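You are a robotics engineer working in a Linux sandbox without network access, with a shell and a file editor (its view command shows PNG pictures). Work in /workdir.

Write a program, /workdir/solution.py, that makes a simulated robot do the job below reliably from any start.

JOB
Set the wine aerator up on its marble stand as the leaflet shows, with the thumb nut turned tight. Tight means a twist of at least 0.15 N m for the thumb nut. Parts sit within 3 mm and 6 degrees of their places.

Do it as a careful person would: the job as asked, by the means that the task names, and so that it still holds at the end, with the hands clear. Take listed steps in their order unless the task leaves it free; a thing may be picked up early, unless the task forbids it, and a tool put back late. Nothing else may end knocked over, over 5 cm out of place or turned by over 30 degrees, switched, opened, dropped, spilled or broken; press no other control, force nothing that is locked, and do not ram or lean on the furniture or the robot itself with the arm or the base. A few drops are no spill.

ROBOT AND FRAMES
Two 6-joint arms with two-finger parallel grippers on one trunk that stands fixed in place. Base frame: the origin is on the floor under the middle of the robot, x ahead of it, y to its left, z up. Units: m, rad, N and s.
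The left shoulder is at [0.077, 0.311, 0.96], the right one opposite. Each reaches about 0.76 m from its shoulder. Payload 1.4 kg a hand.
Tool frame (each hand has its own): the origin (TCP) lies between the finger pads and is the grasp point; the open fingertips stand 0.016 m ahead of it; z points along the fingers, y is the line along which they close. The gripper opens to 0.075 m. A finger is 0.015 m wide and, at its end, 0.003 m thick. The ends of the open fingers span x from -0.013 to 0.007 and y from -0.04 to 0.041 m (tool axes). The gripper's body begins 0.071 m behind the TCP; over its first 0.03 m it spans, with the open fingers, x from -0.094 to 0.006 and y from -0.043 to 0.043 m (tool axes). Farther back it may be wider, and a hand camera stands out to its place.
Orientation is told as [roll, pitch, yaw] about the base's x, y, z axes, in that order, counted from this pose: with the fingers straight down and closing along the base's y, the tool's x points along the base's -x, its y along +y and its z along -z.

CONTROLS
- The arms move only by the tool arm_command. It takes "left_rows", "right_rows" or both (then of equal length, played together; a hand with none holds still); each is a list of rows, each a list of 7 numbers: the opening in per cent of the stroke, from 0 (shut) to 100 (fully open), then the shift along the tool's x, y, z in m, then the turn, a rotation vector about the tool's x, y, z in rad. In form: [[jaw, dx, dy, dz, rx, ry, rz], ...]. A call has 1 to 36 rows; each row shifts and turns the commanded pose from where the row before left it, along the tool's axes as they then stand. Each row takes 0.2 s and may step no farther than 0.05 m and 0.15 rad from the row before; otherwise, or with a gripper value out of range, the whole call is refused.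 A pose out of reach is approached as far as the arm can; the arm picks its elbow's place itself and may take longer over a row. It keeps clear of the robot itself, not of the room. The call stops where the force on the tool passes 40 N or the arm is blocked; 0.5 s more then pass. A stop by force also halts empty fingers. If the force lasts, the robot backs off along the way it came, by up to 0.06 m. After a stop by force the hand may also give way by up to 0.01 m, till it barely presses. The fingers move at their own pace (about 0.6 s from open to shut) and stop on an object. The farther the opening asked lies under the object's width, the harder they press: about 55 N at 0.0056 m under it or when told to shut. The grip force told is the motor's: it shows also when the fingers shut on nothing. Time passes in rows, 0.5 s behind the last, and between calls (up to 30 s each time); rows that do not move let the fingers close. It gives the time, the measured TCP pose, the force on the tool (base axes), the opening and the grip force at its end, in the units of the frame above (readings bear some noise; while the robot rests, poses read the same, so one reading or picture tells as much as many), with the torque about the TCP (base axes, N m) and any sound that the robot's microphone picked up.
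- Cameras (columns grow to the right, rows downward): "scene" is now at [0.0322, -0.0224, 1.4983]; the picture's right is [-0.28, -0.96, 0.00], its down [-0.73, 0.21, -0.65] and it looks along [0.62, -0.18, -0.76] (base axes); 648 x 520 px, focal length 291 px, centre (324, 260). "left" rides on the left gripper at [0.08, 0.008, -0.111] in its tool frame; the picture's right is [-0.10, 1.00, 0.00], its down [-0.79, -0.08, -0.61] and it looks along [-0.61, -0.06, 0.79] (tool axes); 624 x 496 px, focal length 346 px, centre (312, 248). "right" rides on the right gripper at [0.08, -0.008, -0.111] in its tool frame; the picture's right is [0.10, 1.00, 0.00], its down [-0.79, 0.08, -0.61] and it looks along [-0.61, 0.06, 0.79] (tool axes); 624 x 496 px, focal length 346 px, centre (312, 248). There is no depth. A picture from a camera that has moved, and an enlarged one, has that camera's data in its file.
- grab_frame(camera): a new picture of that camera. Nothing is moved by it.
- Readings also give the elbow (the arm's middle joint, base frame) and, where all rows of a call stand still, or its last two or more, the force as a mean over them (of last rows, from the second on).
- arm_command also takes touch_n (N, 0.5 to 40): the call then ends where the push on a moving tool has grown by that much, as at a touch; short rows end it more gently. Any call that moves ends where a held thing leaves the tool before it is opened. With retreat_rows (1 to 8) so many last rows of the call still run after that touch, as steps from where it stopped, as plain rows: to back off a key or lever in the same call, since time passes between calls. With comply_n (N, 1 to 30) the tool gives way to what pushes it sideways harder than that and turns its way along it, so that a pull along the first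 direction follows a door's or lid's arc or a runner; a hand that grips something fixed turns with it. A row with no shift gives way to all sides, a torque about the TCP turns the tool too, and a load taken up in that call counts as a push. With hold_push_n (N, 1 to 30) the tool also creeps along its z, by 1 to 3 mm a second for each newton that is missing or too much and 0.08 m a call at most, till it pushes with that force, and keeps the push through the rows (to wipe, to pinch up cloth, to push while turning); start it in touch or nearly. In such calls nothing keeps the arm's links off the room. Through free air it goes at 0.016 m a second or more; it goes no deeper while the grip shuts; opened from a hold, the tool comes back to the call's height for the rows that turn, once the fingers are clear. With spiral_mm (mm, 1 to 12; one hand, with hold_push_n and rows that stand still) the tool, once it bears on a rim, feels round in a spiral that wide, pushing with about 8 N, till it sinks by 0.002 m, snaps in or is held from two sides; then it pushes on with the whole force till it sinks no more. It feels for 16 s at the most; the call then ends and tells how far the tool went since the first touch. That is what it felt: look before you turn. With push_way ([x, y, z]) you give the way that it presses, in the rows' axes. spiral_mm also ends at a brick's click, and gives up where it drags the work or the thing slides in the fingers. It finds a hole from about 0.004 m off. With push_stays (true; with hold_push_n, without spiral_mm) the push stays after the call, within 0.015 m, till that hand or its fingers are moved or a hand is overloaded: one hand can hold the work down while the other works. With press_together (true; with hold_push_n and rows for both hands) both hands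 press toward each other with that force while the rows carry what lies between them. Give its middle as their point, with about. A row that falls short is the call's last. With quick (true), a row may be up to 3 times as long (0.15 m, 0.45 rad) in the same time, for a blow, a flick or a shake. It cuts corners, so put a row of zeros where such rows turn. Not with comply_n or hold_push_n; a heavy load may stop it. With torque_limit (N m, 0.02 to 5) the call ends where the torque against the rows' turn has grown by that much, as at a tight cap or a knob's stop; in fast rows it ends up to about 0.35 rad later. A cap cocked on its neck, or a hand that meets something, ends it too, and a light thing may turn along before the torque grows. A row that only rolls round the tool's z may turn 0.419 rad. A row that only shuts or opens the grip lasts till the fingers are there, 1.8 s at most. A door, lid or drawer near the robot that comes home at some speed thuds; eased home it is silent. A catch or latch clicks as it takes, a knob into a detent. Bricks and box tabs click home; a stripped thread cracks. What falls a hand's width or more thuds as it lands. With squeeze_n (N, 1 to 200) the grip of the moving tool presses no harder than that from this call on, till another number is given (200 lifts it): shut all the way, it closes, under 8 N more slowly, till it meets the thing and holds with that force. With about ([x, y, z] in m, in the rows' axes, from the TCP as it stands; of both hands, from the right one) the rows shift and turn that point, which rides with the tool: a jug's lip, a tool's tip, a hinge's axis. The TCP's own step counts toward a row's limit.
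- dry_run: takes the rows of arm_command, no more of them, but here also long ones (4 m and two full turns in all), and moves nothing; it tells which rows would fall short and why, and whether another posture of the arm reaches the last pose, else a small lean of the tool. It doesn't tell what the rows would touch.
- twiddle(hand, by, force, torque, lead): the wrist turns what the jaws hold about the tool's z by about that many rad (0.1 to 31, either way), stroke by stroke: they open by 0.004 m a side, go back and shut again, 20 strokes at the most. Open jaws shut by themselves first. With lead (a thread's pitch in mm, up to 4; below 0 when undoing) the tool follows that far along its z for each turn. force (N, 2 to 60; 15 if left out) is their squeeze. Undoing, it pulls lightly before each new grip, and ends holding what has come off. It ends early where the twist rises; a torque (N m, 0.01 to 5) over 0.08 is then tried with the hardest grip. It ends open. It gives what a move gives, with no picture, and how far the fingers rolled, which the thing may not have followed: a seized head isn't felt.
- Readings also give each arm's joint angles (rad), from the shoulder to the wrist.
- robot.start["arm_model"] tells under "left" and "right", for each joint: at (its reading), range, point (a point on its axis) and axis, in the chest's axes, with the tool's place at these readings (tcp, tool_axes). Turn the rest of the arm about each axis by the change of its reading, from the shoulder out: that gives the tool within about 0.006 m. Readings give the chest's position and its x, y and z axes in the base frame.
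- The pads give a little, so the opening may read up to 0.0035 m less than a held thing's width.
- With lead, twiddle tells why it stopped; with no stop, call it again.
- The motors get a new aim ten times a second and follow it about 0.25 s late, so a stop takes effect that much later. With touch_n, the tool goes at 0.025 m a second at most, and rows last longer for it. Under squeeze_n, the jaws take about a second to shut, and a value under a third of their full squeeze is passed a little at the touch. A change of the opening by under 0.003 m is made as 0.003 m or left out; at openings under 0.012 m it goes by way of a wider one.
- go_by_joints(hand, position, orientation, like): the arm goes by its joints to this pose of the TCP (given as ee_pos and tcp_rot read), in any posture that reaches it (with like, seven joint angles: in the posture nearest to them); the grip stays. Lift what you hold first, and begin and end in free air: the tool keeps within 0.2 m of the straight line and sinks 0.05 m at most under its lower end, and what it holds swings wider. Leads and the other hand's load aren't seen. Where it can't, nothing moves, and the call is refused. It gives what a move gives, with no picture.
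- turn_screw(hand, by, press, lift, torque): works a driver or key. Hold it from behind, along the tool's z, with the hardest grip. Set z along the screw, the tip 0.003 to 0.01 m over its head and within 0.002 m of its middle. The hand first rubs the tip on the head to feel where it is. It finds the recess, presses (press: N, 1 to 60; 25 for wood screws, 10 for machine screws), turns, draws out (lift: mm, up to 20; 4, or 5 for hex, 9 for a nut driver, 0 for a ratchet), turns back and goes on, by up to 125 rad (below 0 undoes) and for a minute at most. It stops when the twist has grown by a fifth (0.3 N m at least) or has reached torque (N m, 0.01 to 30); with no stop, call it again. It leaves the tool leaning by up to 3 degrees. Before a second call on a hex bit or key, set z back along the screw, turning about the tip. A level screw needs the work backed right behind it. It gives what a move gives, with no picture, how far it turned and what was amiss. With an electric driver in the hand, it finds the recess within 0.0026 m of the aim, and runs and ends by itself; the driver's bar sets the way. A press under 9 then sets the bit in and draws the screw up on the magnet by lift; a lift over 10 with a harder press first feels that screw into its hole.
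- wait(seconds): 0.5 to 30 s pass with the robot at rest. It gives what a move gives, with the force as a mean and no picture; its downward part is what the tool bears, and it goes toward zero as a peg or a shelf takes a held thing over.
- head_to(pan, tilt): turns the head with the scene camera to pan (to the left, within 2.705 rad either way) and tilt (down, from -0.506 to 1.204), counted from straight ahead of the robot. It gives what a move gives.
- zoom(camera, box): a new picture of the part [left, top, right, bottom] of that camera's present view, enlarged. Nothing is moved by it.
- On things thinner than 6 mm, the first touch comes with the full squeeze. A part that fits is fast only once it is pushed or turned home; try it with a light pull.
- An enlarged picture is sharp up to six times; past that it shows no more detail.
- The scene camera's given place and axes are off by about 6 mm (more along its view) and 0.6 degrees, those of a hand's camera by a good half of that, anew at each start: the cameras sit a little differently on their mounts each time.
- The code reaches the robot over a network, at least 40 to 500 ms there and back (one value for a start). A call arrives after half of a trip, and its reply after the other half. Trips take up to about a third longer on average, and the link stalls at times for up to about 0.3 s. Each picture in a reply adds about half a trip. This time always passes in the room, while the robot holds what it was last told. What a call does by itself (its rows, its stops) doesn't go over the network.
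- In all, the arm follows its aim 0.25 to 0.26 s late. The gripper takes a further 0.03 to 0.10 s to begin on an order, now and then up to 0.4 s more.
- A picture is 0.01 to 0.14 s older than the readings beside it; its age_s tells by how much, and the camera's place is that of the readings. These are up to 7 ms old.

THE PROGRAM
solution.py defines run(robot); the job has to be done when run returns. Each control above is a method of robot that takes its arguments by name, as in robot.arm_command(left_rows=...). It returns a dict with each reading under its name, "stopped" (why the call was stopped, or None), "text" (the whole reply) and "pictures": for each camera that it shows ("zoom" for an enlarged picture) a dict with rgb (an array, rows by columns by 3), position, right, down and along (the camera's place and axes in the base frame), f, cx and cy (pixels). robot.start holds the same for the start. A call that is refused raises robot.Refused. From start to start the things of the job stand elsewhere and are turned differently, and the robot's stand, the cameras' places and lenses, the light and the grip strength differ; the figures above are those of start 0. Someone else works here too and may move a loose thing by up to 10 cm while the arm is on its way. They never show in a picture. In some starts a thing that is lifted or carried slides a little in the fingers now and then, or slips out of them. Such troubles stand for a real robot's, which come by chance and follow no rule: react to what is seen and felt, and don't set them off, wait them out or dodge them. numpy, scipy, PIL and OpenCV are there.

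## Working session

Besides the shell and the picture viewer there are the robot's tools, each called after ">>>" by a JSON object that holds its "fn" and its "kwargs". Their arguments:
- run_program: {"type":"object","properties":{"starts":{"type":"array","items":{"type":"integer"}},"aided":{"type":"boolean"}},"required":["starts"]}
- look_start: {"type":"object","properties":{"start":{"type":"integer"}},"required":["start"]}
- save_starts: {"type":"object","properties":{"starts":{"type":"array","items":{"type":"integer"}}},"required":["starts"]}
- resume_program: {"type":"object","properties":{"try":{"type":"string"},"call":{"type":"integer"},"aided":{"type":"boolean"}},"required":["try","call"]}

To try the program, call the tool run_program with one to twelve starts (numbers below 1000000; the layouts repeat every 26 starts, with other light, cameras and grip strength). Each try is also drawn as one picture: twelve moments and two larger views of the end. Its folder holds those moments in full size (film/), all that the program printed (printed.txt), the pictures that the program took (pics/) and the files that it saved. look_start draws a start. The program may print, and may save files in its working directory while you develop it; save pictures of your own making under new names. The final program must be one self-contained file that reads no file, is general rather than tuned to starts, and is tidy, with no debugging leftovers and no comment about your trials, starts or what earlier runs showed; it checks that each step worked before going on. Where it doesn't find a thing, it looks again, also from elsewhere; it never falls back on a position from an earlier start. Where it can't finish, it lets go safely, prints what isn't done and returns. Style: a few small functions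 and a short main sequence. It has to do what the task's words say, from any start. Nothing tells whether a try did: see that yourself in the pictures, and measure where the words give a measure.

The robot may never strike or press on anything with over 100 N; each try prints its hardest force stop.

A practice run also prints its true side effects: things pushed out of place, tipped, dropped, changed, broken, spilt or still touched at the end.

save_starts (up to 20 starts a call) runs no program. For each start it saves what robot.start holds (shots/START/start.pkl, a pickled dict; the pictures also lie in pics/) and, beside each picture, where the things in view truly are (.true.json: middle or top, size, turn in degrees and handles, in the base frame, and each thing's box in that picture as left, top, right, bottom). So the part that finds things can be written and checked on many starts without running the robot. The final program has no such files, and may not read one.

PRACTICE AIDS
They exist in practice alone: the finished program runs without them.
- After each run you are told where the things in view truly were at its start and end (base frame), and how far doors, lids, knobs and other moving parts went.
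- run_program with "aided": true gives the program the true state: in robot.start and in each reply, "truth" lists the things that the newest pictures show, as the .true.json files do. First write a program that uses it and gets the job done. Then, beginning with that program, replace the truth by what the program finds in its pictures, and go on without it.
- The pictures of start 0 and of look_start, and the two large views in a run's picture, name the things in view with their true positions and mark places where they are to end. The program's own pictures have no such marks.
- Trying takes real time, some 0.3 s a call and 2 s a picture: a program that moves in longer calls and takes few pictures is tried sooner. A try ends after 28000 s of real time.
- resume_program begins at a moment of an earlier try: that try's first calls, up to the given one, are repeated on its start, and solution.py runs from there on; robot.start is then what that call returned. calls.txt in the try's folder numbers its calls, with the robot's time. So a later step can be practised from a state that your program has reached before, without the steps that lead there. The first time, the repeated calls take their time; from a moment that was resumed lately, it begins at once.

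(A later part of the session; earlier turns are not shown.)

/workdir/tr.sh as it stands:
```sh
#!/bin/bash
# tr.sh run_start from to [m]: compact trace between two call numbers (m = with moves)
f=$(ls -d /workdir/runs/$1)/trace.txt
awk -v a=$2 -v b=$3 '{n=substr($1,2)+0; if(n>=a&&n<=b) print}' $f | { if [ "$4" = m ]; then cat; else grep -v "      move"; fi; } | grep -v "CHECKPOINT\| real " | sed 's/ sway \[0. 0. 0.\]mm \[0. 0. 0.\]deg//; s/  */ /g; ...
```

>>> {"fn": "run_program", "kwargs": {"starts": [92,96,66,42,40,44,47,51], "aided": true}}

```text
start 92: the program ran to its end; ended at 111 s after 118 calls; force stops 0; side effects: none; picture: runs/039_start92/film.png
truly, at the start (base frame, m): marble aerator stand middle [0.575, 0.002, 0.88], turned -45.0 degrees; drip cup middle [0.446, -0.013, 0.778], turned -66.0 degrees; ring arm middle [0.458, 0.133, 0.779], turned -45.0 degrees; wine aerator middle [0.607, -0.15, 0.822], turned -45.0 degrees; sediment sieve middle [0.506, -0.135, 0.779], turned 127.0 degrees; thumb nut middle [0.415, 0.048, 0.778], turned 134.0 degrees; record brush middle [0.488, 0.347, 0.771], turned -53.0 degrees; black work board middle [0.543, -0.022, 0.796], turned -45.0 degrees; coaster middle [0.389, 0.446, 0.763], turned -35.0 degrees; aerator leaflet middle [0.698, 0.119, 0.893], turned -45.0 degrees; coaster middle [0.304, 0.53, 0.763], turned -45.0 degrees
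truly, at the end (base frame, m): marble aerator stand middle [0.575, 0.002, 0.88], turned -45.0 degrees; drip cup middle [0.533, -0.041, 0.794], turned -79.0 degrees; ring arm middle [0.458, 0.133, 0.779], turned -45.0 degrees; wine aerator middle [0.607, -0.15, 0.822], turned -45.0 degrees; sediment sieve middle [0.506, -0.135, 0.779], turned 127.0 degrees; thumb nut middle [0.415, 0.048, 0.778], turned 134.0 degrees; coaster middle [0.389, 0.446, 0.763], turned -35.0 degrees; coaster middle [0.304, 0.53, 0.763], turned -45.0 degrees; record brush middle [0.488, 0.347, 0.771], turned -53.0 degrees; bottle stopper middle [0.562, 0.541, 1.073], turned -35.0 degrees; whisky bottle middle [0.562, 0.541, 0.943], turned -35.0 degrees; bottle stopper middle [0.65, 0.46, 1.009], turned -57.0 degrees
truly, parts that move: middle table drawer slides from 0 (shut) to 330 (open) mm: 0 at the start, 0 to 0 on the way, 0 at the end
A step failed: stopped in row 8 (right hand): the held thing left the tool; the commanded pose is now the measured one
A step failed: the drip cup cannot be gripped where it lies
A step failed: the drip cup cannot be gripped where it lies
A step failed: the drip cup cannot be gripped where it lies
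A step failed: the drip cup cannot be gripped where it lies
A step failed: the drip cup cannot be gripped where it lies
A step failed: the drip cup cannot be gripped where it lies
A step failed: the drip cup cannot be gripped where it lies
A step failed: the drip cup cannot be gripped where it lies
A step failed: the drip cup cannot be gripped where it lies
Not done: place the drip cup, place the ring arm, place the thumb nut, tighten the thumb nut, place the aerator, place the sieve

start 96: the program ran to its end; ended at 654 s after 481 calls; force stops 0; side effects: none; picture: runs/039_start96/film.png
truly, at the start (base frame, m): marble aerator stand middle [0.504, 0.052, 0.88], turned -179.0 degrees; drip cup middle [0.487, 0.187, 0.778], turned -40.0 degrees; ring arm middle [0.568, 0.22, 0.779], turned -90.0 degrees; wine aerator middle [0.551, -0.067, 0.819], turned -42.0 degrees; sediment sieve middle [0.541, -0.191, 0.781], turned 93.0 degrees; thumb nut middle [0.468, 0.255, 0.778], turned -90.0 degrees
truly, at the end (base frame, m): marble aerator stand middle [0.506, 0.053, 0.88], turned -179.0 degrees; drip cup middle [0.481, 0.053, 0.798], turned -46.0 degrees; ring arm middle [0.511, 0.053, 0.969], turned -179.0 degrees; wine aerator middle [0.481, 0.052, 0.957], turned -27.0 degrees; sediment sieve middle [0.481, 0.052, 1.005], turned 123.0 degrees; thumb nut middle [0.556, 0.054, 0.988], turned -116.0 degrees
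truly, parts that move: middle table drawer slides from 0 (shut) to 330 (open) mm: 0 at the start, 0 to 0 on the way, 0 at the end; right table drawer slides from 0 (shut) to 330 (open) mm: 0 at the start, 0 to 0 on the way, 0 at the end
A step failed: the drip cup is not where it was

start 66: the program ran to its end; ended at 639 s after 428 calls; force stops 0; side effects: none; picture: runs/039_start66/film.png
truly, at the start (base frame, m): marble aerator stand middle [0.575, 0.002, 0.88], turned -45.0 degrees; drip cup middle [0.446, -0.013, 0.778], turned -66.0 degrees; ring arm middle [0.458, 0.133, 0.779], turned -45.0 degrees; wine aerator middle [0.607, -0.15, 0.822], turned -45.0 degrees; sediment sieve middle [0.506, -0.135, 0.779], turned 127.0 degrees; thumb nut middle [0.415, 0.048, 0.778], turned 134.0 degrees; record brush middle [0.488, 0.347, 0.771], turned -53.0 degrees; black work board middle [0.543, -0.022, 0.796], turned -45.0 degrees; coaster middle [0.389, 0.446, 0.763], turned -35.0 degrees; aerator leaflet middle [0.698, 0.119, 0.893], turned -45.0 degrees; coaster middle [0.304, 0.53, 0.763], turned -45.0 degrees
truly, at the end (base frame, m): marble aerator stand middle [0.576, 0.002, 0.88], turned -45.0 degrees; drip cup middle [0.594, -0.015, 0.798], turned -66.0 degrees; ring arm middle [0.572, 0.006, 0.969], turned -45.0 degrees; wine aerator middle [0.594, -0.016, 0.957], turned -7.0 degrees; sediment sieve middle [0.595, -0.016, 1.005], turned 166.0 degrees; thumb nut middle [0.541, 0.037, 0.988], turned 118.0 degrees; coaster middle [0.389, 0.446, 0.763], turned -35.0 degrees; coaster middle [0.304, 0.53, 0.763], turned -45.0 degrees; record brush middle [0.488, 0.347, 0.771], turned -53.0 degrees; bottle stopper middle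 [0.562, 0.541, 1.073], turned -35.0 degrees; whisky bottle middle [0.562, 0.541, 0.943], turned -35.0 degrees; bottle stopper middle [0.65, 0.46, 1.009], turned -57.0 degrees
truly, parts that move: left table drawer slides from 0 (shut) to 330 (open) mm: 0 at the start, 0 to 0 on the way, 0 at the end; middle table drawer slides from 0 (shut) to 330 (open) mm: 0 at the start, 0 to 0 on the way, 0 at the end; power and volume knob turns from 0 (shut) to 240 (open) degrees: -0 at the start, -0 to -0 on the way, -0 at the end; speed knob turns from 0 (shut) to 60 (open) degrees: 60 at the start, 60 to 60 on the way, 60 at the end
A step failed: stopped in row 7 (right hand): the held thing left the tool; the commanded pose is now the measured one

start 42: the program ran to its end; ended at 656 s after 382 calls; force stops 0; side effects: none; picture: runs/039_start42/film.png
truly, at the start (base frame, m): marble aerator stand middle [0.508, -0.005, 0.88], turned -90.0 degrees; drip cup middle [0.389, 0.016, 0.778], turned 44.0 degrees; ring arm middle [0.518, 0.17, 0.779], turned -90.0 degrees; wine aerator middle [0.381, -0.166, 0.819], turned 148.0 degrees; sediment sieve middle [0.51, -0.168, 0.781], turned 39.0 degrees; thumb nut middle [0.458, 0.218, 0.778], turned -63.0 degrees
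truly, at the end (base frame, m): marble aerator stand middle [0.51, -0.006, 0.88], turned -91.0 degrees; drip cup middle [0.51, -0.03, 0.798], turned 74.0 degrees; ring arm middle [0.51, -0.001, 0.969], turned -91.0 degrees; wine aerator middle [0.51, -0.032, 0.957], turned 147.0 degrees; sediment sieve middle [0.51, -0.033, 1.005], turned -7.0 degrees; thumb nut middle [0.511, 0.044, 0.988], turned -84.0 degrees
truly, parts that move: middle table drawer slides from 0 (shut) to 330 (open) mm: 0 at the start, 0 to 0 on the way, 0 at the end; left table drawer slides from 0 (shut) to 330 (open) mm: 0 at the start, 0 to 0 on the way, 0 at the end; right table drawer slides from 0 (shut) to 330 (open) mm: 0 at the start, 0 to 0 on the way, 0 at the end

start 40: the program ran to its end; ended at 736 s after 403 calls; force stops 0; side effects: none; picture: runs/039_start40/film.png
truly, at the start (base frame, m): marble aerator stand middle [0.575, 0.002, 0.88], turned -45.0 degrees; drip cup middle [0.446, -0.013, 0.778], turned -66.0 degrees; ring arm middle [0.458, 0.133, 0.779], turned -45.0 degrees; wine aerator middle [0.607, -0.15, 0.822], turned -45.0 degrees; sediment sieve middle [0.506, -0.135, 0.779], turned 127.0 degrees; thumb nut middle [0.415, 0.048, 0.778], turned 134.0 degrees; black work board middle [0.543, -0.022, 0.796], turned -45.0 degrees; record brush middle [0.488, 0.347, 0.771], turned -53.0 degrees; coaster middle [0.389, 0.446, 0.763], turned -35.0 degrees
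truly, at the end (base frame, m): marble aerator stand middle [0.576, 0.002, 0.88], turned -45.0 degrees; drip cup middle [0.595, -0.016, 0.798], turned -82.0 degrees; ring arm middle [0.572, 0.005, 0.969], turned -46.0 degrees; wine aerator middle [0.593, -0.017, 0.957], turned -31.0 degrees; sediment sieve middle [0.593, -0.017, 1.005], turned -174.0 degrees; thumb nut middle [0.541, 0.037, 0.988], turned 119.0 degrees; coaster middle [0.389, 0.446, 0.763], turned -35.0 degrees; coaster middle [0.304, 0.53, 0.763], turned -45.0 degrees; record brush middle [0.488, 0.347, 0.771], turned -53.0 degrees; bottle stopper middle [0.562, 0.541, 1.073], turned -35.0 degrees; whisky bottle middle [0.562, 0.541, 0.943], turned -35.0 degrees; bottle stopper middle [0.65, 0.46, 1.009], turned -57.0 degrees; whisky bottle middle [0.65, 0.46, 0.911], turned -57.0 degrees
truly, parts that move: middle table drawer slides from 0 (shut) to 330 (open) mm: 0 at the start, 0 to 0 on the way, 0 at the end; speed knob turns from 0 (shut) to 60 (open) degrees: 60 at the start, 60 to 60 on the way, 60 at the end

start 44: the program ran to its end; ended at 716 s after 487 calls; force stops 0; side effects: none; picture: runs/039_start44/film.png
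truly, at the start (base frame, m): marble aerator stand middle [0.504, 0.052, 0.88], turned -179.0 degrees; drip cup middle [0.487, 0.187, 0.778], turned -40.0 degrees; ring arm middle [0.568, 0.22, 0.779], turned -90.0 degrees; wine aerator middle [0.551, -0.067, 0.819], turned -42.0 degrees; sediment sieve middle [0.541, -0.191, 0.781], turned 93.0 degrees; thumb nut middle [0.468, 0.255, 0.778], turned -90.0 degrees
truly, at the end (base frame, m): marble aerator stand middle [0.507, 0.053, 0.88], turned 179.0 degrees; drip cup middle [0.483, 0.053, 0.798], turned -40.0 degrees; ring arm middle [0.513, 0.052, 0.969], turned 179.0 degrees; wine aerator middle [0.483, 0.052, 0.957], turned -30.0 degrees; sediment sieve middle [0.483, 0.053, 1.005], turned 122.0 degrees; thumb nut middle [0.557, 0.052, 0.988], turned -74.0 degrees
truly, parts that move: middle table drawer slides from 0 (shut) to 330 (open) mm: 0 at the start, 0 to 0 on the way, 0 at the end; right table drawer slides from 0 (shut) to 330 (open) mm: 0 at the start, 0 to 0 on the way, 0 at the end
A step failed: the thumb nut is not where it was

start 47: the program ran to its end; ended at 544 s after 385 calls; force stops 0; side effects: none; picture: runs/039_start47/film.png
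truly, at the start (base frame, m): marble aerator stand middle [0.558, 0.045, 0.88], turned -90.0 degrees; drip cup middle [0.463, 0.175, 0.778], turned -90.0 degrees; ring arm middle [0.568, 0.22, 0.779], turned -90.0 degrees; wine aerator middle [0.423, 0.023, 0.819], turned 75.0 degrees; sediment sieve middle [0.549, -0.21, 0.778], turned -122.0 degrees; thumb nut middle [0.44, 0.097, 0.778], turned -158.0 degrees; black work board middle [0.518, 0.05, 0.796], turned -90.0 degrees
truly, at the end (base frame, m): marble aerator stand middle [0.559, 0.046, 0.88], turned -91.0 degrees; drip cup middle [0.559, 0.021, 0.798], turned -46.0 degrees; ring arm middle [0.559, 0.051, 0.969], turned -92.0 degrees; wine aerator middle [0.557, 0.021, 0.957], turned 79.0 degrees; sediment sieve middle [0.557, 0.021, 1.005], turned -63.0 degrees; thumb nut middle [0.56, 0.096, 0.988], turned -134.0 degrees
truly, parts that move: middle table drawer slides from 0 (shut) to 330 (open) mm: 0 at the start, 0 to 0 on the way, 0 at the end; left table drawer slides from 0 (shut) to 330 (open) mm: 0 at the start, 0 to 0 on the way, 0 at the end; right table drawer slides from 0 (shut) to 330 (open) mm: 0 at the start, 0 to 0 on the way, 0 at the end

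start 51: the program ran to its end; ended at 575 s after 370 calls; force stops 0; side effects: none; picture: runs/039_start51/film.png
truly, at the start (base frame, m): marble aerator stand middle [0.425, -0.04, 0.88], turned -131.0 degrees; drip cup middle [0.342, 0.033, 0.778], turned 0.0 degrees; ring arm middle [0.352, 0.168, 0.779], turned -45.0 degrees; wine aerator middle [0.501, -0.114, 0.822], turned -45.0 degrees; sediment sieve middle [0.581, -0.168, 0.781], turned -108.0 degrees; thumb nut middle [0.257, 0.122, 0.778], turned -45.0 degrees; black work board middle [0.437, 0.013, 0.796], turned -45.0 degrees; aerator leaflet middle [0.592, 0.154, 0.893], turned -45.0 degrees; record brush middle [0.382, 0.382, 0.771], turned -53.0 degrees; middle table drawer middle [0.504, 0.08, 0.639], slid to 0.0 (shut 0.0, open 0.33)
truly, at the end (base frame, m): marble aerator stand middle [0.431, -0.041, 0.88], turned -135.0 degrees; drip cup middle [0.413, -0.059, 0.798], turned 1.0 degrees; ring arm middle [0.434, -0.037, 0.969], turned -135.0 degrees; wine aerator middle [0.413, -0.058, 0.957], turned -60.0 degrees; sediment sieve middle [0.413, -0.058, 1.005], turned -77.0 degrees; thumb nut middle [0.466, -0.005, 0.988], turned -119.0 degrees; record brush middle [0.382, 0.382, 0.771], turned -53.0 degrees; coaster middle [0.283, 0.481, 0.763], turned -35.0 degrees; bottle stopper middle [0.544, 0.495, 1.009], turned -57.0 degrees; whisky bottle middle [0.456, 0.576, 0.943], turned -35.0 degrees; coaster middle [0.198, 0.566, 0.763], turned -45.0 degrees; whisky bottle middle [0.544, 0.495, 0.911], turned -57.0 degrees; power and volume knob middle [0.395, 0.658, 0.892], turned to -0.0 degrees (shut 0.0, open 240.0); speed knob middle [0.372, 0.692, 0.892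], turned to 60.0 degrees (shut 0.0, open 60.0); aerator leaflet middle [0.592, 0.154, 0.893], turned -45.0 degrees; black work board middle [0.437, 0.013, 0.796], turned -45.0 degrees
truly, parts that move: middle table drawer slides from 0 (shut) to 330 (open) mm: 0 at the start, 0 to 0 on the way, 0 at the end; left table drawer slides from 0 (shut) to 330 (open) mm: 0 at the start, 0 to 0 on the way, 0 at the end; power and volume knob turns from 0 (shut) to 240 (open) degrees: -0 at the start, -0 to -0 on the way, -0 at the end; speed knob turns from 0 (shut) to 60 (open) degrees: 60 at the start, 60 to 60 on the way, 60 at the end
```

```bash
cd /workdir && ./tr.sh 039_start92 20 70 m | cut -c1-170 | head -90; ls runs/039_start92 runs/039_start92/ov | head -80
```

```text
[20] fit right x3.0 cup0.80 sway [-1. 1. -0.3]mm [-0.1 0.1 0.2]deg 
[21] move right 3 d [0.8 -0.5 26.]mm [0.3 0.1 0.]deg F [-3.4 -3. 1.9] T [0.01 0.04 0.09] gap 0.0749 
[22] fit right x2.9 cup0.84 sway [1.5 -1.1 1.2]mm [0.1 -0.1 -0.2]deg 
[23] move right 3 d [1.8 3.1 14.1]mm [0.1 0.1 -0.2]deg F [-4.8 -3.4 1.6] T [-0.03 0.02 0.07] gap 0.0749 
[24] move right 1 d [-0.2 0.3 -1.5]mm [0.2 0.1 -0.3]deg F [2. 1. -1.5] T [0.03 -0.01 0.02] gap 0.0749 
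[25] move right 1 d [0. 0. 0.]mm [0. 0. 0.]deg F [1.5 -0.2 -0.6] T [-0.02 0. 0.] gap 0.0558 
[25] gripped 0.0558
[26] TRUE drip cup [0.446, -0.013, 0.778] -> [0.444, -0.014, 0.805] yaw -69 tilt 1
[26] move right 3 d [-20.4 -1.8 -21.2]mm [0. 0. -0.]deg F [1.2 0.3 -4.] T [0.04 -0.03 0.01] gap 0.0554 
[27] fit right x2.4 cup0.83 sway [-0.5 -0.2 -1.1]mm [-0.1 0.1 0.]deg 
[27] way 0 [0.0261 0.0066] 61
[28] TRUE drip cup [0.444, -0.014, 0.805] -> [0.533, -0.041, 0.794] yaw -79 tilt 41
[28] move right 8 d [-108.8 -101.9 37.9]mm [8.4 1.4 11.1]deg F [9.9 3.6 -0.7] T [-0.03 0.02 0.02] gap 0.0269 stopped in row 8 (right hand): the held thing left the tool; 
[28] MISHAP stopped in row 8 (right hand): the held thing left the tool; the commanded pose is now the measured one
[29] move left 1 d [0. 0. 0.]mm [0. 0. 0.]deg F [-0.1 1.1 0.2] T [-0.01 0.03 0.02] gap 0.0749 
[30] move right 1 d [0. 0. 0.]mm [0. 0. 0.]deg F [-0.6 0.4 -0.6] T [0.01 -0.01 -0.01] gap 0 
[31] move right 1 d [0. 0. 0.]mm [0. 0. 0.]deg F [-0.1 -0.1 -0.7] T [0.01 0.01 -0.02] gap 0.0148 
[32] move right 4 d [-2. -2.2 -39.8]mm [0.1 0. -0.1]deg F [8.2 4.7 0.6] T [0.01 0. -0.05] gap 0.0148 
[33] move right 4 d [-27.8 0. -29.9]mm [-0.1 -0.1 -0.3]deg F [-5.6 -2.2 -1.7] T [0. -0.06 -0.11] gap 0.0148 
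[33] way 0.01215 [0.0422 0.095] 1
[34] move right 17 d [337.8 -199.6 -280.3]mm [27.8 24.2 45.1]deg F [2.1 0.5 3.9] T [-0.04 0.01 0.] gap 0.0148 
[35] fit scene x6.0 stand0.84 
[36] fit scene x6.0 arm0.88 
[37] fit scene x6.0 nut0.87 
[38] fit scene x6.0 aerator0.87 
[39] fit scene x6.0 sieve0.86 
[43] found drip cup 0.7456 p[556.7 -37.1 772.7] yaw-174.6 tilt39.7
[43] vs truth: stand [9. 2. 1.] cup[10 -2 -15] arm[0 1 1] nut[0 1 0] aerator[1 -2 -1] sieve[-2 -1 2]
[43] MISHAP the drip cup cannot be gripped where it lies
[44] move left 1 d [0. 0. 0.]mm [0. 0. 0.]deg F [0.5 0.7 0.1] T [0.05 -0.02 0.01] gap 0.0749 
[45] move right 1 d [0. 0. 0.]mm [0. 0. 0.]deg F [2.1 0. 0.3] T [-0.01 0.03 0.04] gap 0.0148 
[46] fit scene x6.0 stand0.89 
[47] fit scene x6.0 arm0.88 
[48] fit scene x6.0 nut0.86 
[49] fit scene x6.0 aerator0.87 
[50] fit scene x6.0 sieve0.87 
[54] found drip cup 0.737 p[552.9 -35.3 772.3] yaw-98.3 tilt36.5
[54] vs truth: stand [9. 2. 1.] cup[7 0 -15] arm[-1 1 2] nut[0 1 0] aerator[0 -2 -1] sieve[-2 -1 2]
[54] MISHAP the drip cup cannot be gripped where it lies
[55] move left 1 d [0. 0. 0.]mm [0. 0. 0.]deg F [-0.2 -0.3 0.5] T [0.01 0.03 0.02] gap 0.0749 
[56] move right 1 d [0. 0. 0.]mm [0. 0. 0.]deg F [0.9 0.6 0.7] T [0. 0.02 0.01] gap 0.0148 
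[57] fit scene x6.0 stand0.89 
[58] fit scene x6.0 cup0.74 
[58] seat drip cup [-48.5 -21.1 -17.7]mm [30.4 -21.7 -5.2]deg
[59] fit scene x6.0 arm0.89 
[60] fit scene x6.0 nut0.85 
[61] fit scene x6.0 aerator0.87 
[62] fit scene x6.0 sieve0.86 
[62] vs truth: stand [9. 2. 1.] cup[8 0 -15] arm[-1 1 2] nut[0 1 0] aerator[0 -1 0] sieve[-2 -1 2]
[62] MISHAP the drip cup cannot be gripped where it lies
[63] move left 1 d [0. 0. 0.]mm [0. 0. 0.]deg F [0.1 0. -0.2] T [-0.01 0.02 0.02] gap 0.0749 
[64] move right 1 d [0. 0. 0.]mm [0. 0. 0.]deg F [0.7 1.3 0.7] T [0. 0.05 -0.03] gap 0.0148 
[65] fit scene x6.0 stand0.89 
[66] fit scene x6.0 cup0.74 
[66] seat drip cup [-48.3 -21. -17.5]mm [31. -22.3 -5.5]deg
[67] fit scene x6.0 arm0.89 
[68] fit scene x6.0 nut0.86 
[69] fit scene x6.0 aerator0.85 
[70] fit scene x6.0 sieve0.86 
[70] vs truth: stand [9. 2. 1.] cup[8 0 -15] arm[-1 1 3] nut[0 1 -1] aerator[0 -1 0] sieve[-2 -1 2]
[70] MISHAP the drip cup cannot be gripped where it lies
runs/039_start92:
calls.txt
ck_108.pkl
ck_116.pkl
ck_13.pkl
ck_43.pkl
ck_54.pkl
ck_62.pkl
ck_70.pkl
ck_81.pkl
ck_89.pkl
ck_97.pkl
film
film.png
log.pkl
ov
pics
printed.txt
solution.py
trace.txt

runs/039_start92/ov:
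0006.jpg
0006.pkl
0008.jpg
0008.pkl
0009.jpg
0009.pkl
0015.jpg
0015.pkl
0017.jpg
0017.pkl
0020.jpg
0020.pkl
0022.jpg
0022.pkl
0027.jpg
0027.pkl
0035.jpg
0035.pkl
0036.jpg
0036.pkl
0037.jpg
0037.pkl
0038.jpg
0038.pkl
0039.jpg
0039.pkl
0046.jpg
0046.pkl
0047.jpg
0047.pkl
0048.jpg
0048.pkl
0049.jpg
0049.pkl
0050.jpg
0050.pkl
0057.jpg
0057.pkl
0058.jpg
0058.pkl
0059.jpg
0059.pkl
0060.jpg
0060.pkl
0061.jpg
0061.pkl
0062.jpg
0062.pkl
0065.jpg
0065.pkl
0066.jpg
0066.pkl
0067.jpg
0067.pkl
0068.jpg
0068.pkl
0069.jpg
0069.pkl
```

View /workdir/runs/039_start92/film.png

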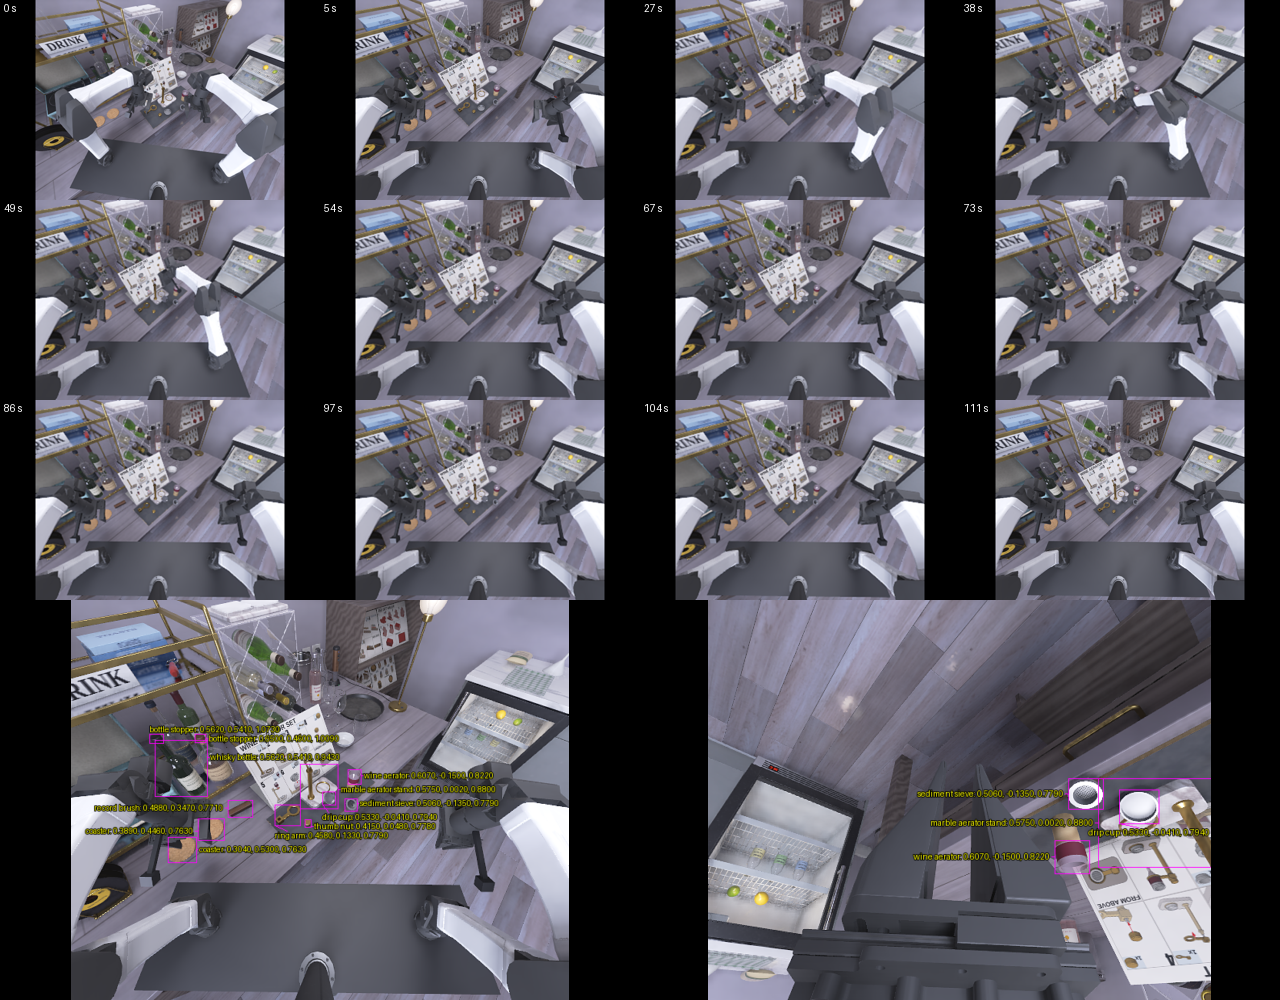

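```bash
cd /workdir && cat seeing.py && sed -n 1,400p geo.py
```

```text
from arms import *


class Head:
    """The scene camera; the first fits settle how it sits on its mount."""

    ZOOM, side = 6, 'scene'

    def __init__(self, robot):
        self.robot, self.mount, self.unsure = robot, np.eye(4), 1

    def aim(self, pan, tilt):
        self.robot.head_to(pan=pan, tilt=tilt)
        self.lens = self.robot.grab_frame(camera='scene')['pictures']['scene']
        self.pose = camera_pose(self.lens)

    def sway(self):
        return Play(self.pose[:3, 3], 0.006 * self.unsure, 0.01 * self.unsure)

    def learn(self, play):
        self.mount = inv(self.pose) @ play.motion() @ self.pose @ self.mount


def shoot(eye, points=None, margin=0.):
    """A view from a camera, enlarged round the points if there are any."""
    if points is None:
        picture = eye.robot.grab_frame(camera=eye.side)['pictures'][eye.side]
    else:
        lens = View(eye.lens, eye.pose @ eye.mount)
        u = lens.project((points[:, None] + margin * np.r_[np.eye(3), -np.eye(3)]).reshape(-1, 3)).clip(0, lens.size)
        half = lens.size / 2 * max((np.ptp(u, axis=0) / lens.size).max(), 1 / eye.ZOOM)
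        middle = np.clip((u.min(0) + u.max(0)) / 2, half, lens.size - half)
        picture = eye.robot.zoom(camera=eye.side, box=np.r_[middle - half, middle + half].tolist())['pictures']['zoom']
    if isinstance(eye, Hand):
        eye.reading = camera_pose(picture) @ inv(eye.told_mount)
    return View(picture, eye.pose @ eye.mount)


class Look:
    """A picture, and the poses of the camera and of the things that fit it best; a covered part is left as it is."""

    STILL = (0.0005, 0.005)

    def __init__(self, cell, eye, view, doubts):
        self.eye, self.view, self.sway = eye, view, eye.sway()
        self.covered = [part for part in cell.parts if part in doubts and not part.parent
                        and Outline(view, part, cell.seen, 100, False).bare < 0.2]
        self.doubts = {thing: doubt for thing, doubt in doubts.items() if thing not in self.covered}
        view.plays, self.bodies, plays = [self.sway], {}, {eye: [self.sway]}
        for thing in cell.seen:
            plays[thing] = [*plays.get(thing.parent, []), thing.play(*self.doubts.get(thing, self.STILL))]
            self.bodies[thing] = Body(thing.shape, thing.pose, *plays[thing])
        self.grippers = {hand: [Body(piece.shape, piece.pose, *plays.get(hand, [])) for piece in hand.gripper]
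                         for hand in cell.hands}
        self.scene = [*self.bodies.values(), *sum(self.grippers.values(), [])]

    def family(self, thing):
        """The bodies of a thing and of all that rides on it."""
        return [body for body in self.bodies.values() if self.bodies[thing].plays[-1] in body.plays]

    def seek(self):
        """Searches for the camera's own pose by all that it sees, then for each thing that is in doubt."""
        if self.sway.scale.any():
            search([self.view], list(self.bodies.values()), self.sway, self.scene)
        for thing, body in self.bodies.items():
            if thing in self.doubts:
                search([self.view], self.family(thing), body.plays[-1], self.scene)

    def fit(self, *more):
        """Fits everything together; gives the things in doubt that the picture does not show."""
        self.found = refine([self.view], [*self.bodies.values(), *more], self.scene)
        missed = [thing for thing in self.doubts
                  if share([o for o in self.found if o.body in self.family(thing)]) < thing.least]
        return missed + self.covered * int(share(self.found) < 0.5)

    def accept(self):
        self.eye.learn(self.sway)
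        for thing, body in self.bodies.items():
            if thing in self.doubts:
                thing.put(body.pose, thing.parent)
        return self


def examine(cell, eye, doubts, points=None):
    """Measures things, each with its expected shift and turn, and looks more widely if one is not there."""
    points = np.concatenate([thing.hull for thing in doubts]) if points is None else points
    for scale in (1, 3):
        wider = {thing: np.multiply(doubt, scale) for thing, doubt in doubts.items()}
        look = Look(cell, eye, shoot(eye, points, 0.004 + 10 * max(shift.max() for shift, _ in wider.values())), wider)
        look.seek()
        if not (missed := look.fit()):
            return look.accept()
    raise Mishap(f'the {missed[0].name} is not where it was')


def likelihood(pose):
    """Things mostly stand upright."""
    return 1 - min(0.12, 0.4 * norm(pose[:2, 2]))


def sightings(view, shape, attitudes, spot, half):
    """Scores and poses at which a shape, slid about a spot in each attitude, fits the picture best."""
    step = np.clip(shape.span * 0.03, 0.002, 0.006)
    slides = np.mgrid[-half[0]:half[0]:step, -half[1]:half[1]:step, :1].reshape(3, -1).T @ spot[:3, :3].T
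    shifts = (slides @ view.pose[:3, :3]).astype(np.float32)
    tolerance, found = 1.2 * step * view.f / norm((inv(view.pose) @ spot)[:3, 3]), []
    for attitude in attitudes:
        o = Outline(view, Body(shape, spot @ attitude), (), 50, False)
        points = carry(inv(view.pose), o.points).astype(np.float32) + shifts[:, None]
        score = o.score(view.centre.astype(np.float32) + view.f * points[..., :2] / points[..., 2:], tolerance)
        for _ in range(3):
            k = score.argmax()
            found.append((score[k] / (o.weight.sum() + 1e-6) * likelihood(attitude), view, frame(slides[k]) @ spot @ attitude))
            score[norm(slides - slides[k], axis=1) < 0.025] = 0
    return found


def best_fit(thing, found, others, count=7):
    """Fits the most promising sightings; gives the best share of edges, less if mostly hidden, and its pose."""
    tried, best = [], (0, None)
    for _, view, pose in sorted(found, key=lambda item: -item[0]):
        if any(norm(offset(pose, old) * np.repeat([100, 4], 3)) < 1 for old in tried):
            continue
        tried.append(pose)
        play = Play(carry(pose, thing.shape.middle), (.003, .003, .002 * thing.ROCKS), (.15 * thing.ROCKS, .15 * thing.ROCKS, .06))
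        body = Body(thing.shape, pose, play)
        search([view], [body], play, others, 1000)
        if outline := refine([view], [body], others):
            seen = share(outline) * min(1, outline[0].bare / 0.35) * likelihood(body.pose)
            best = max(best, (seen, body.pose), key=lambda item: item[0])
        if len(tried) == count or best[0] > 0.85:
            break
    return best


def study(cell, hand, part):
    """Finds how a part lies that may lean far or have slid in the fingers, by fitting it from many sides."""
    view, play, searches = shoot(hand, part.hull, 0.02), part.play(0.004, 0.35), [[]]
    for play.x in (np.zeros(6), *RNG.normal(size=(40, 6))):
        searches[0].append((0, view, part.spun(play.motion() @ part.pose)))
    for level in () if part.parent else (cell.board.hull[:, 2].min(), cell.board.hull[:, 2].max()):
        searches.append(sightings(view, part.shape, part.attitudes(), frame([*part.middle[:2], level]), (.02, .02)))
    others = [*(thing for thing in cell.seen if thing is not part), *hand.gripper]
    seen, pose = max((best_fit(part, found, others, 20) for found in searches), key=lambda fit: fit[0])
    note('study', part.name, seen, pose)  # dev
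    if seen < part.least + 0.05:
        raise Mishap(f'the {part.name} is not where it was')
    part.put(pose, part.parent)
from contextlib import suppress
from functools import partial
from itertools import product

import cv2
import numpy as np
from scipy.spatial.transform import Rotation

inv, norm = np.linalg.inv, np.linalg.norm
UP = np.array([0., 0., 1.])
RNG = np.random.default_rng(0)


def unit(v):
    return v / (norm(v, axis=-1, keepdims=True) + 1e-12)


def turn(v):
    """Rotation matrices from rotation vectors, one or many."""
    K, angle = np.cross(np.eye(3), np.asarray(v, float)[..., None, :]), norm(v, axis=-1)[..., None, None]
    return np.eye(3) + np.sinc(angle / np.pi) * K + np.sinc(angle / 2 / np.pi) ** 2 / 2 * K @ K


def rotvec(R):
    return Rotation.from_matrix(R[..., :3, :3]).as_rotvec()


def frame(p=(0, 0, 0), R=np.eye(3)):
    """Pose matrices from positions and rotations, one or many."""
    T = np.zeros(np.broadcast_shapes(np.shape(p)[:-1], np.shape(R)[:-2]) + (4, 4))
    T[..., :3, :3], T[..., :3, 3], T[..., 3, 3] = R, p, 1
    return T


def carry(T, points):
    """Points moved by one pose, or by each of many."""
    shift = T[..., :3, 3] if np.ndim(points) == 1 else T[..., None, :3, 3]
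    return np.asarray(points, float) @ T[..., :3, :3].swapaxes(-1, -2) + shift


def about(point, v):
    """The motion that turns by the rotation vector v about a point."""
    R = turn(v)
    return frame(point - R @ point, R)


def spin(angles):
    return frame(R=turn(np.multiply.outer(angles, UP)))


def offset(A, B):
    """The shift and the turn, in the base's axes, that lead from pose A to pose B."""
    return np.r_[B[:3, 3] - A[:3, 3], rotvec(B @ inv(A))]


def moved(T, v):
    return frame(T[:3, 3] + v[:3], turn(v[3:]) @ T[:3, :3])


# ---------------------------------------------------------------- shapes

ANY, BRASS, RED, STEEL = range(4)


def sweep(profile, colour=ANY, x=0., half=(0, 0), sides=64):
    """Vertex grid of a (radius, height) profile, in mm, swept round a point or a rectangle."""
    a = (np.arange(sides) + .5) * 2 * np.pi / sides
    out = np.c_[np.cos(a), np.sin(a)]
    r, z = np.array(profile, float).T
    xy = (np.sign(out) * half + [x, 0])[:, None] + out[:, None] * r[:, None] / np.cos(np.pi / sides)
    wide = np.maximum(r[:-1], r[1:])
    blocks = [(x, *(np.add(half, w) if sides == 4 else half), w * (sides > 4), low, high)
              for w, low, high in zip(wide, z, z[1:]) if high > low]
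    return np.dstack([xy, np.tile(z, (sides, 1))]) / 1000, colour, np.reshape(blocks, (-1, 6)) / 1000


class Shape:
    """Faces of some vertex grids, and points along their edges with the two faces' normals."""

    def __init__(self, *grids):
        quads, normals, edges = [], [], []
        for V, colour, _ in grids:
            W = np.roll(V, -1, 0)
            q = np.stack([V[:, :-1], W[:, :-1], W[:, 1:], V[:, 1:]], 2)
            n = unit(np.cross(q[:, :, 2] - q[:, :, 0], q[:, :, 3] - q[:, :, 1]))
            quads.append(q.reshape(-1, 4, 3))
            normals.append(n.reshape(-1, 3))
            edges.append(np.stack([V[:, :-1], V[:, 1:], np.roll(n, 1, 0), n, np.full_like(n, colour)], 2))
            if np.allclose(V[:, 0], V[:, -1]):
                V, W, n = V[:, :-1], W[:, :-1], np.concatenate([n[:, -1:], n], 1)
            else:
                up = np.broadcast_to(UP, n[:, :1].shape)
                n = np.concatenate([-up, n, up], 1)
                for j, way in ((0, -1), (-1, 1)):
                    hub = np.broadcast_to(V[:, j].mean(0), V[:, j].shape)
                    quads.append(np.stack([hub, V[:, j], W[:, j], (W[:, j] + hub) / 2], 1)[:, ::way])
                    normals.append(way * up[:, 0])
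            edges.append(np.stack([V, W, n[:, :-1], n[:, 1:], np.full_like(V, colour)], 2))
        self.quads, self.normals = np.concatenate(quads), np.concatenate(normals)
        E = np.concatenate([e.reshape(-1, 5, 3) for e in edges])
        count = np.ceil(norm(E[:, 1] - E[:, 0], axis=1) / 0.0015).astype(int)
        along = np.concatenate([(np.arange(n) + .5) / n for n in count])
        start, end, self.n1, self.n2, colours = np.repeat(E, count, 0).swapaxes(0, 1)
        self.points, self.tangents = start + along[:, None] * (end - start), unit(end - start)
        self.colour, self.crease = colours[:, 0].astype(int), (self.n1 * self.n2).sum(1) < 0.9
        self.blocks = np.concatenate([blocks for *_, blocks in grids])
        self.hull = np.concatenate([V[::1 + len(V) // 9].reshape(-1, 3) for V, *_ in grids])
        self.middle = (self.points.min(0) + self.points.max(0)) / 2
        self.span = norm(np.ptp(self.points, axis=0))

    def resting(self, tilt):
        """Its pose when it rests at a tilt with its middle over the origin."""
        tilted = frame(R=turn((0, tilt, 0))) @ frame(-self.middle)
        return frame(-carry(tilted, self.points)[:, 2].min() * UP) @ tilted

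    def distance(self, points):
        """How far points lie outside the blocks that enclose the shape."""
        x, y, z = np.moveaxis(points, -1, 0).astype(np.float32, order='C')
        least = np.inf
        for middle, half_x, half_y, radius, low, high in self.blocks.tolist():
            flat = np.sqrt((abs(x - middle) - half_x).clip(0) ** 2 + (abs(y) - half_y).clip(0) ** 2) - radius
            least = np.minimum(least, flat.clip(0) ** 2 + np.maximum(low - z, z - high).clip(0) ** 2)
        return np.sqrt(least)


class Play:
    """An unknown small motion about a pivot, with the shifts and turns that are to be expected."""

    def __init__(self, pivot, shift=1., twist=1., axes=np.eye(3)):
        self.pivot, self.x, self.scale = np.array(pivot, float), np.zeros(6), np.zeros((6, 6))
        self.scale[:3, :3], self.scale[3:, 3:] = axes * shift, axes * twist
        self.doubt = np.eye(6)

    def motion(self):
        v = self.scale @ self.x
        return frame(v[:3]) @ about(self.pivot, v[3:])

    def flow(self, points):
        """How each point moves with each of the six unknowns."""
        arm = points - self.pivot - self.scale[:3] @ self.x
        return self.scale[:3] + np.cross(self.scale[3:].T, arm[:, None]).swapaxes(1, 2)


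class Body:
    """A shape at a guessed pose, moved by some plays."""

    def __init__(self, shape, guess, *plays):
        self.shape, self.guess, self.plays = shape, guess, list(plays)

    @property
    def pose(self):
        T = self.guess
        for play in self.plays[::-1]:
            T = play.motion() @ T
        return T


def camera_pose(picture):
    axes = Rotation.from_matrix(np.c_[picture['right'], picture['down'], picture['along']])
    return frame(picture['position'], axes.as_matrix())


class View(Body):
    """A picture with its camera."""

    def __init__(self, picture, guess, *plays):
        super().__init__(None, guess, *plays)
        self.rgb = picture['rgb']
        self.image = cv2.GaussianBlur(self.rgb.astype(np.float32), (0, 0), 0.9)
        self.f, self.centre = picture['f'], np.array([picture['cx'], picture['cy']]) - .5
        self.size, self.maps = np.array(self.image.shape[1::-1]), None

    def project(self, points):
        local = carry(inv(self.pose), points)
        return self.centre + self.f * local[..., :2] / np.maximum(local[..., 2:], 1e-3)

    def colours(self):
        """For each colour, the pixels at which an edge of it may lie."""
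        r, g, b = np.moveaxis(self.image + 4, 2, 0)
        brass, red = (cv2.dilate(mask.astype(np.uint8), np.ones((5, 5))) > 0
                      for mask in ((r > 1.45 * b) & (g > 1.2 * b) & (r > g), (r > 1.5 * g) & (b > .95 * g)))
        return [r > 0, brass, red, ~brass]

    def distances(self):
        """For each colour and each of 12 directions, every pixel's distance from such an edge."""
        if self.maps is None:
            light = cv2.blur(self.image.mean(2), (7, 7))[..., None] + 25
            dx, dy = (cv2.Sobel(self.image, -1, *d) / light for d in ((1, 0), (0, 1)))
            edge = cv2.Canny((dx * 1000).astype(np.int16), (dy * 1000).astype(np.int16), 80, 160, L2gradient=True) > 0
            xx, yy, xy = (cv2.GaussianBlur(v.sum(2), (0, 0), 1.2) for v in (dx * dx, dy * dy, dx * dy))
            way = np.arctan2(2 * xy, xx - yy) * 6 / np.pi
            masks = [edge & mask for mask in self.colours()]
            fits = [np.abs((way - k + 6) % 12 - 6) < 1.0 for k in range(12)]
            self.maps = np.array([[cv2.distanceTransform((~(m & f)).astype(np.uint8), cv2.DIST_L2, 3).clip(0, 60) * 4
                                   for f in fits] for m in masks]).astype(np.uint8)
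        return self.maps


def hidden(view, points, bodies):
    """Which points lie behind a face of the bodies."""
    to_camera = inv(view.pose)
    points = carry(to_camera, points)
    u, out = (points[:, :2] / points[:, 2:]).astype(np.float32), np.zeros(len(points), bool)
    for body in bodies:
        T = to_camera @ body.pose
        q, n = carry(T, body.shape.quads), body.shape.normals @ T[:3, :3].T
        keep = ((q[:, 0] * n).sum(1) < 0) & (q[:, :, 2].min(1) > 0.01)
        if not keep.any():
            continue
        q, n = q[keep], n[keep]
        w = (q[..., :2] / q[..., 2:]).astype(np.float32)
        low, high = w.min(1), w.max(1)
        near = np.flatnonzero(((u >= low.min(0)) & (u <= high.max(0))).all(1) & ~out)
        x, y = u[near, :1], u[near, 1:]
        i, j = np.nonzero((x >= low[:, 0]) & (x <= high[:, 0]) & (y >= low[:, 1]) & (y <= high[:, 1]))
        i = near[i]
        side, to = np.roll(w, -1, 1)[j] - w[j], u[i, None] - w[j]
        inside = (side[..., 0] * to[..., 1] - side[..., 1] * to[..., 0] <= 1e-12).all(1)
        out[i[inside & (((points[i] - q[j, 0]) * n[j]).sum(1) < -5e-5)]] = True
    return out


class Outline:
    """The edge points of a body that a view should show, their pixels and the normals there."""

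    def __init__(self, view, body, scene, most=500, framed=True):
        shape, T = body.shape, body.pose
        sight = carry(inv(T), view.pose[:3, 3]) - shape.points
        a, b = (sight * shape.n1).sum(1) > 0, (sight * shape.n2).sum(1) > 0
        k = np.flatnonzero((a != b) | (a & shape.crease))
        points = carry(T, shape.points[k])
        u, depth = view.project(points), carry(inv(view.pose), points)[:, 2]
        seen = np.flatnonzero((depth > 0.03) & ((u > 4) & (u < view.size - 5) | (not framed)).all(1))
        seen = seen[::1 + len(seen) // (2 * most)]
        covered = hidden(view, points[seen], {body, *scene})
        seen, self.bare = seen[~covered], 1 - covered.sum() / (len(covered) + 1)
        self.view, self.body, self.index = view, body, k[seen]
        self.points, self.u, self.depth = points[seen], u[seen], depth[seen]
        self.colour, self.weight = shape.colour[self.index], np.where((a != b)[self.index], 1, .5)
        along = unit(view.project(self.points + 1e-4 * shape.tangents[self.index] @ T[:3, :3].T) - self.u)
        self.normal = np.c_[-along[:, 1], along[:, 0]]

    def gain(self):
        """Pixels per metre that a point moves along the base's axes."""
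        R, ray = self.view.pose[:3, :3], (self.u - self.view.centre) / self.view.f
        return (R.T[:2] - ray[:, :, None] * R.T[2]) * (self.view.f / self.depth)[:, None, None]

    def flow(self, play):
        sign = (play in self.body.plays) - (play in self.view.plays)
        return sign * self.gain() @ play.flow(self.points)

    def score(self, u, tolerance):
        """How well the outline, drawn at each of many sets of pixels, meets edges of its colours and directions."""
        x, y = ((u[..., k] + .5).astype(np.int32).clip(0, self.view.size[k] - 1) for k in (0, 1))
        way = np.round(np.arctan2(self.normal[:, 1], self.normal[:, 0]) * 12 / np.pi).astype(int) % 12
        near = np.clip(1 - (np.arange(256) / 4 / tolerance) ** 2, 0, 1).astype(np.float32)
        return near[self.view.distances()[self.colour, way, y, x]] @ self.weight

    def edges(self, reach):
        """Offsets and strengths of the picture's edges along each normal."""
        steps = np.arange(-reach - 2, reach + 3)
        along = np.c_[self.normal[:, 1], -self.normal[:, 0]]
        line = self.u[:, None] + self.normal[:, None] * steps[:, None]
        profile = np.mean([cv2.remap(self.view.image, (line + t * along[:, None]).astype(np.float32), None,
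                                     cv2.INTER_LINEAR, borderMode=cv2.BORDER_REPLICATE) for t in (-3, -1, 1, 3)], 0)
        slope = norm(profile[:, 2:] - profile[:, :-2], axis=2)
        before, peak, after = slope[:, :-2], slope[:, 1:-1], slope[:, 2:]
        place = steps[2:-2] + (after - before) / 2 / np.maximum(2 * peak - before - after, 1e-6)
        contrast = peak / (profile[:, 2:-2].mean(2) + 25)
        strength = np.clip((contrast - 0.03) / 0.15, 0, 1) * (peak >= before) * (peak > after)
        return np.where(strength > 0, place, 99), strength


def outlines(views, bodies, others=(), most=500):
    found = [Outline(view, body, [*bodies, *others], most) for view in views for body in bodies]
    return [o for o in found if len(o.u) > 5]


def search(views, bodies, play, others=(), tries=2000):
    """Sets one play to where the bodies' outlines fall best on the pictures' edges."""
    found = outlines(views, bodies, others, 150)
    if not found:
        return
    flows = [o.flow(play).astype(np.float32) for o in found]
    across = np.concatenate([np.einsum('ni,nij->nj', o.normal, f) for o, f in zip(found, flows)])
    spread = across.T @ across / len(across)
    trials = RNG.normal(size=(tries, 6)) - play.x
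    trials[0] = 0
    for tolerance in np.geomspace(max(np.sqrt(np.trace(spread)) / 3, 4), 2.5, 7):
        score = -0.002 * len(across) * ((trials + play.x) ** 2).sum(1)
        for o, flow in zip(found, flows):
            shifts = trials.astype(np.float32) @ flow.reshape(-1, 6).T
            score += o.score(o.u.astype(np.float32) + shifts.reshape(len(trials), -1, 2), tolerance)
        best = trials[np.argsort(-score)[:60]]
        jitter = np.linalg.cholesky(inv(spread * 12 / tolerance ** 2 + 3 * np.eye(6)))
        trials = np.r_[best, np.repeat(best, 20, 0) + RNG.normal(size=(1200, 6)) @ jitter.T]
    play.x += best[0]


def refine(views, bodies, others=(), widths=(4, 2, 1.2)):
    """Fits all plays together to the nearest edges; gives the outlines, each with the points that meet an edge."""
    plays = list(dict.fromkeys(p for item in [*views, *bodies] for p in item.plays))
    for width in widths:
        found = outlines(views, bodies, others)
        if not found:
            return []
        J = np.concatenate([np.hstack([np.einsum('ni,nij->nj', o.normal, o.flow(p)) for p in plays]) for o in found])
        place, strength = map(np.concatenate, zip(*[o.edges(int(3 * width)) for o in found]))
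        trust = np.concatenate([0.3 * o.weight ** 2 for o in found])
        x, step, rows = np.concatenate([p.x for p in plays]), np.zeros(J.shape[1]), np.arange(len(J))
        for scale in np.linspace(1, .6, 6) * width:
            miss = place - (J @ step)[:, None]
            weight = strength / (1 + (miss / scale) ** 2) ** 2
            pick = weight.argmax(1)
            w = weight[rows, pick] * trust / max(1, scale) ** 2
            doubt = inv((J.T * w) @ J + np.eye(len(x)))
            step = doubt @ (J.T @ (w * place[rows, pick]) - x)
        for play, k in zip(plays, range(0, len(x), 6)):
            play.x, play.doubt = play.x + step[k:k + 6], doubt[k:k + 6, k:k + 6]
    met = ((np.abs(miss) < 1.5) * np.minimum(3 * strength, 1)).max(1)
    for o, hits in zip(found, np.split(met, np.cumsum([len(o.u) for o in found]))):
        o.hits = hits
    return found


def share(found):
    """The share of the outlines that the pictures show."""
    return sum(o.hits @ o.weight ** 2 for o in found) / (5 + sum(o.weight @ o.weight for o in found))
```

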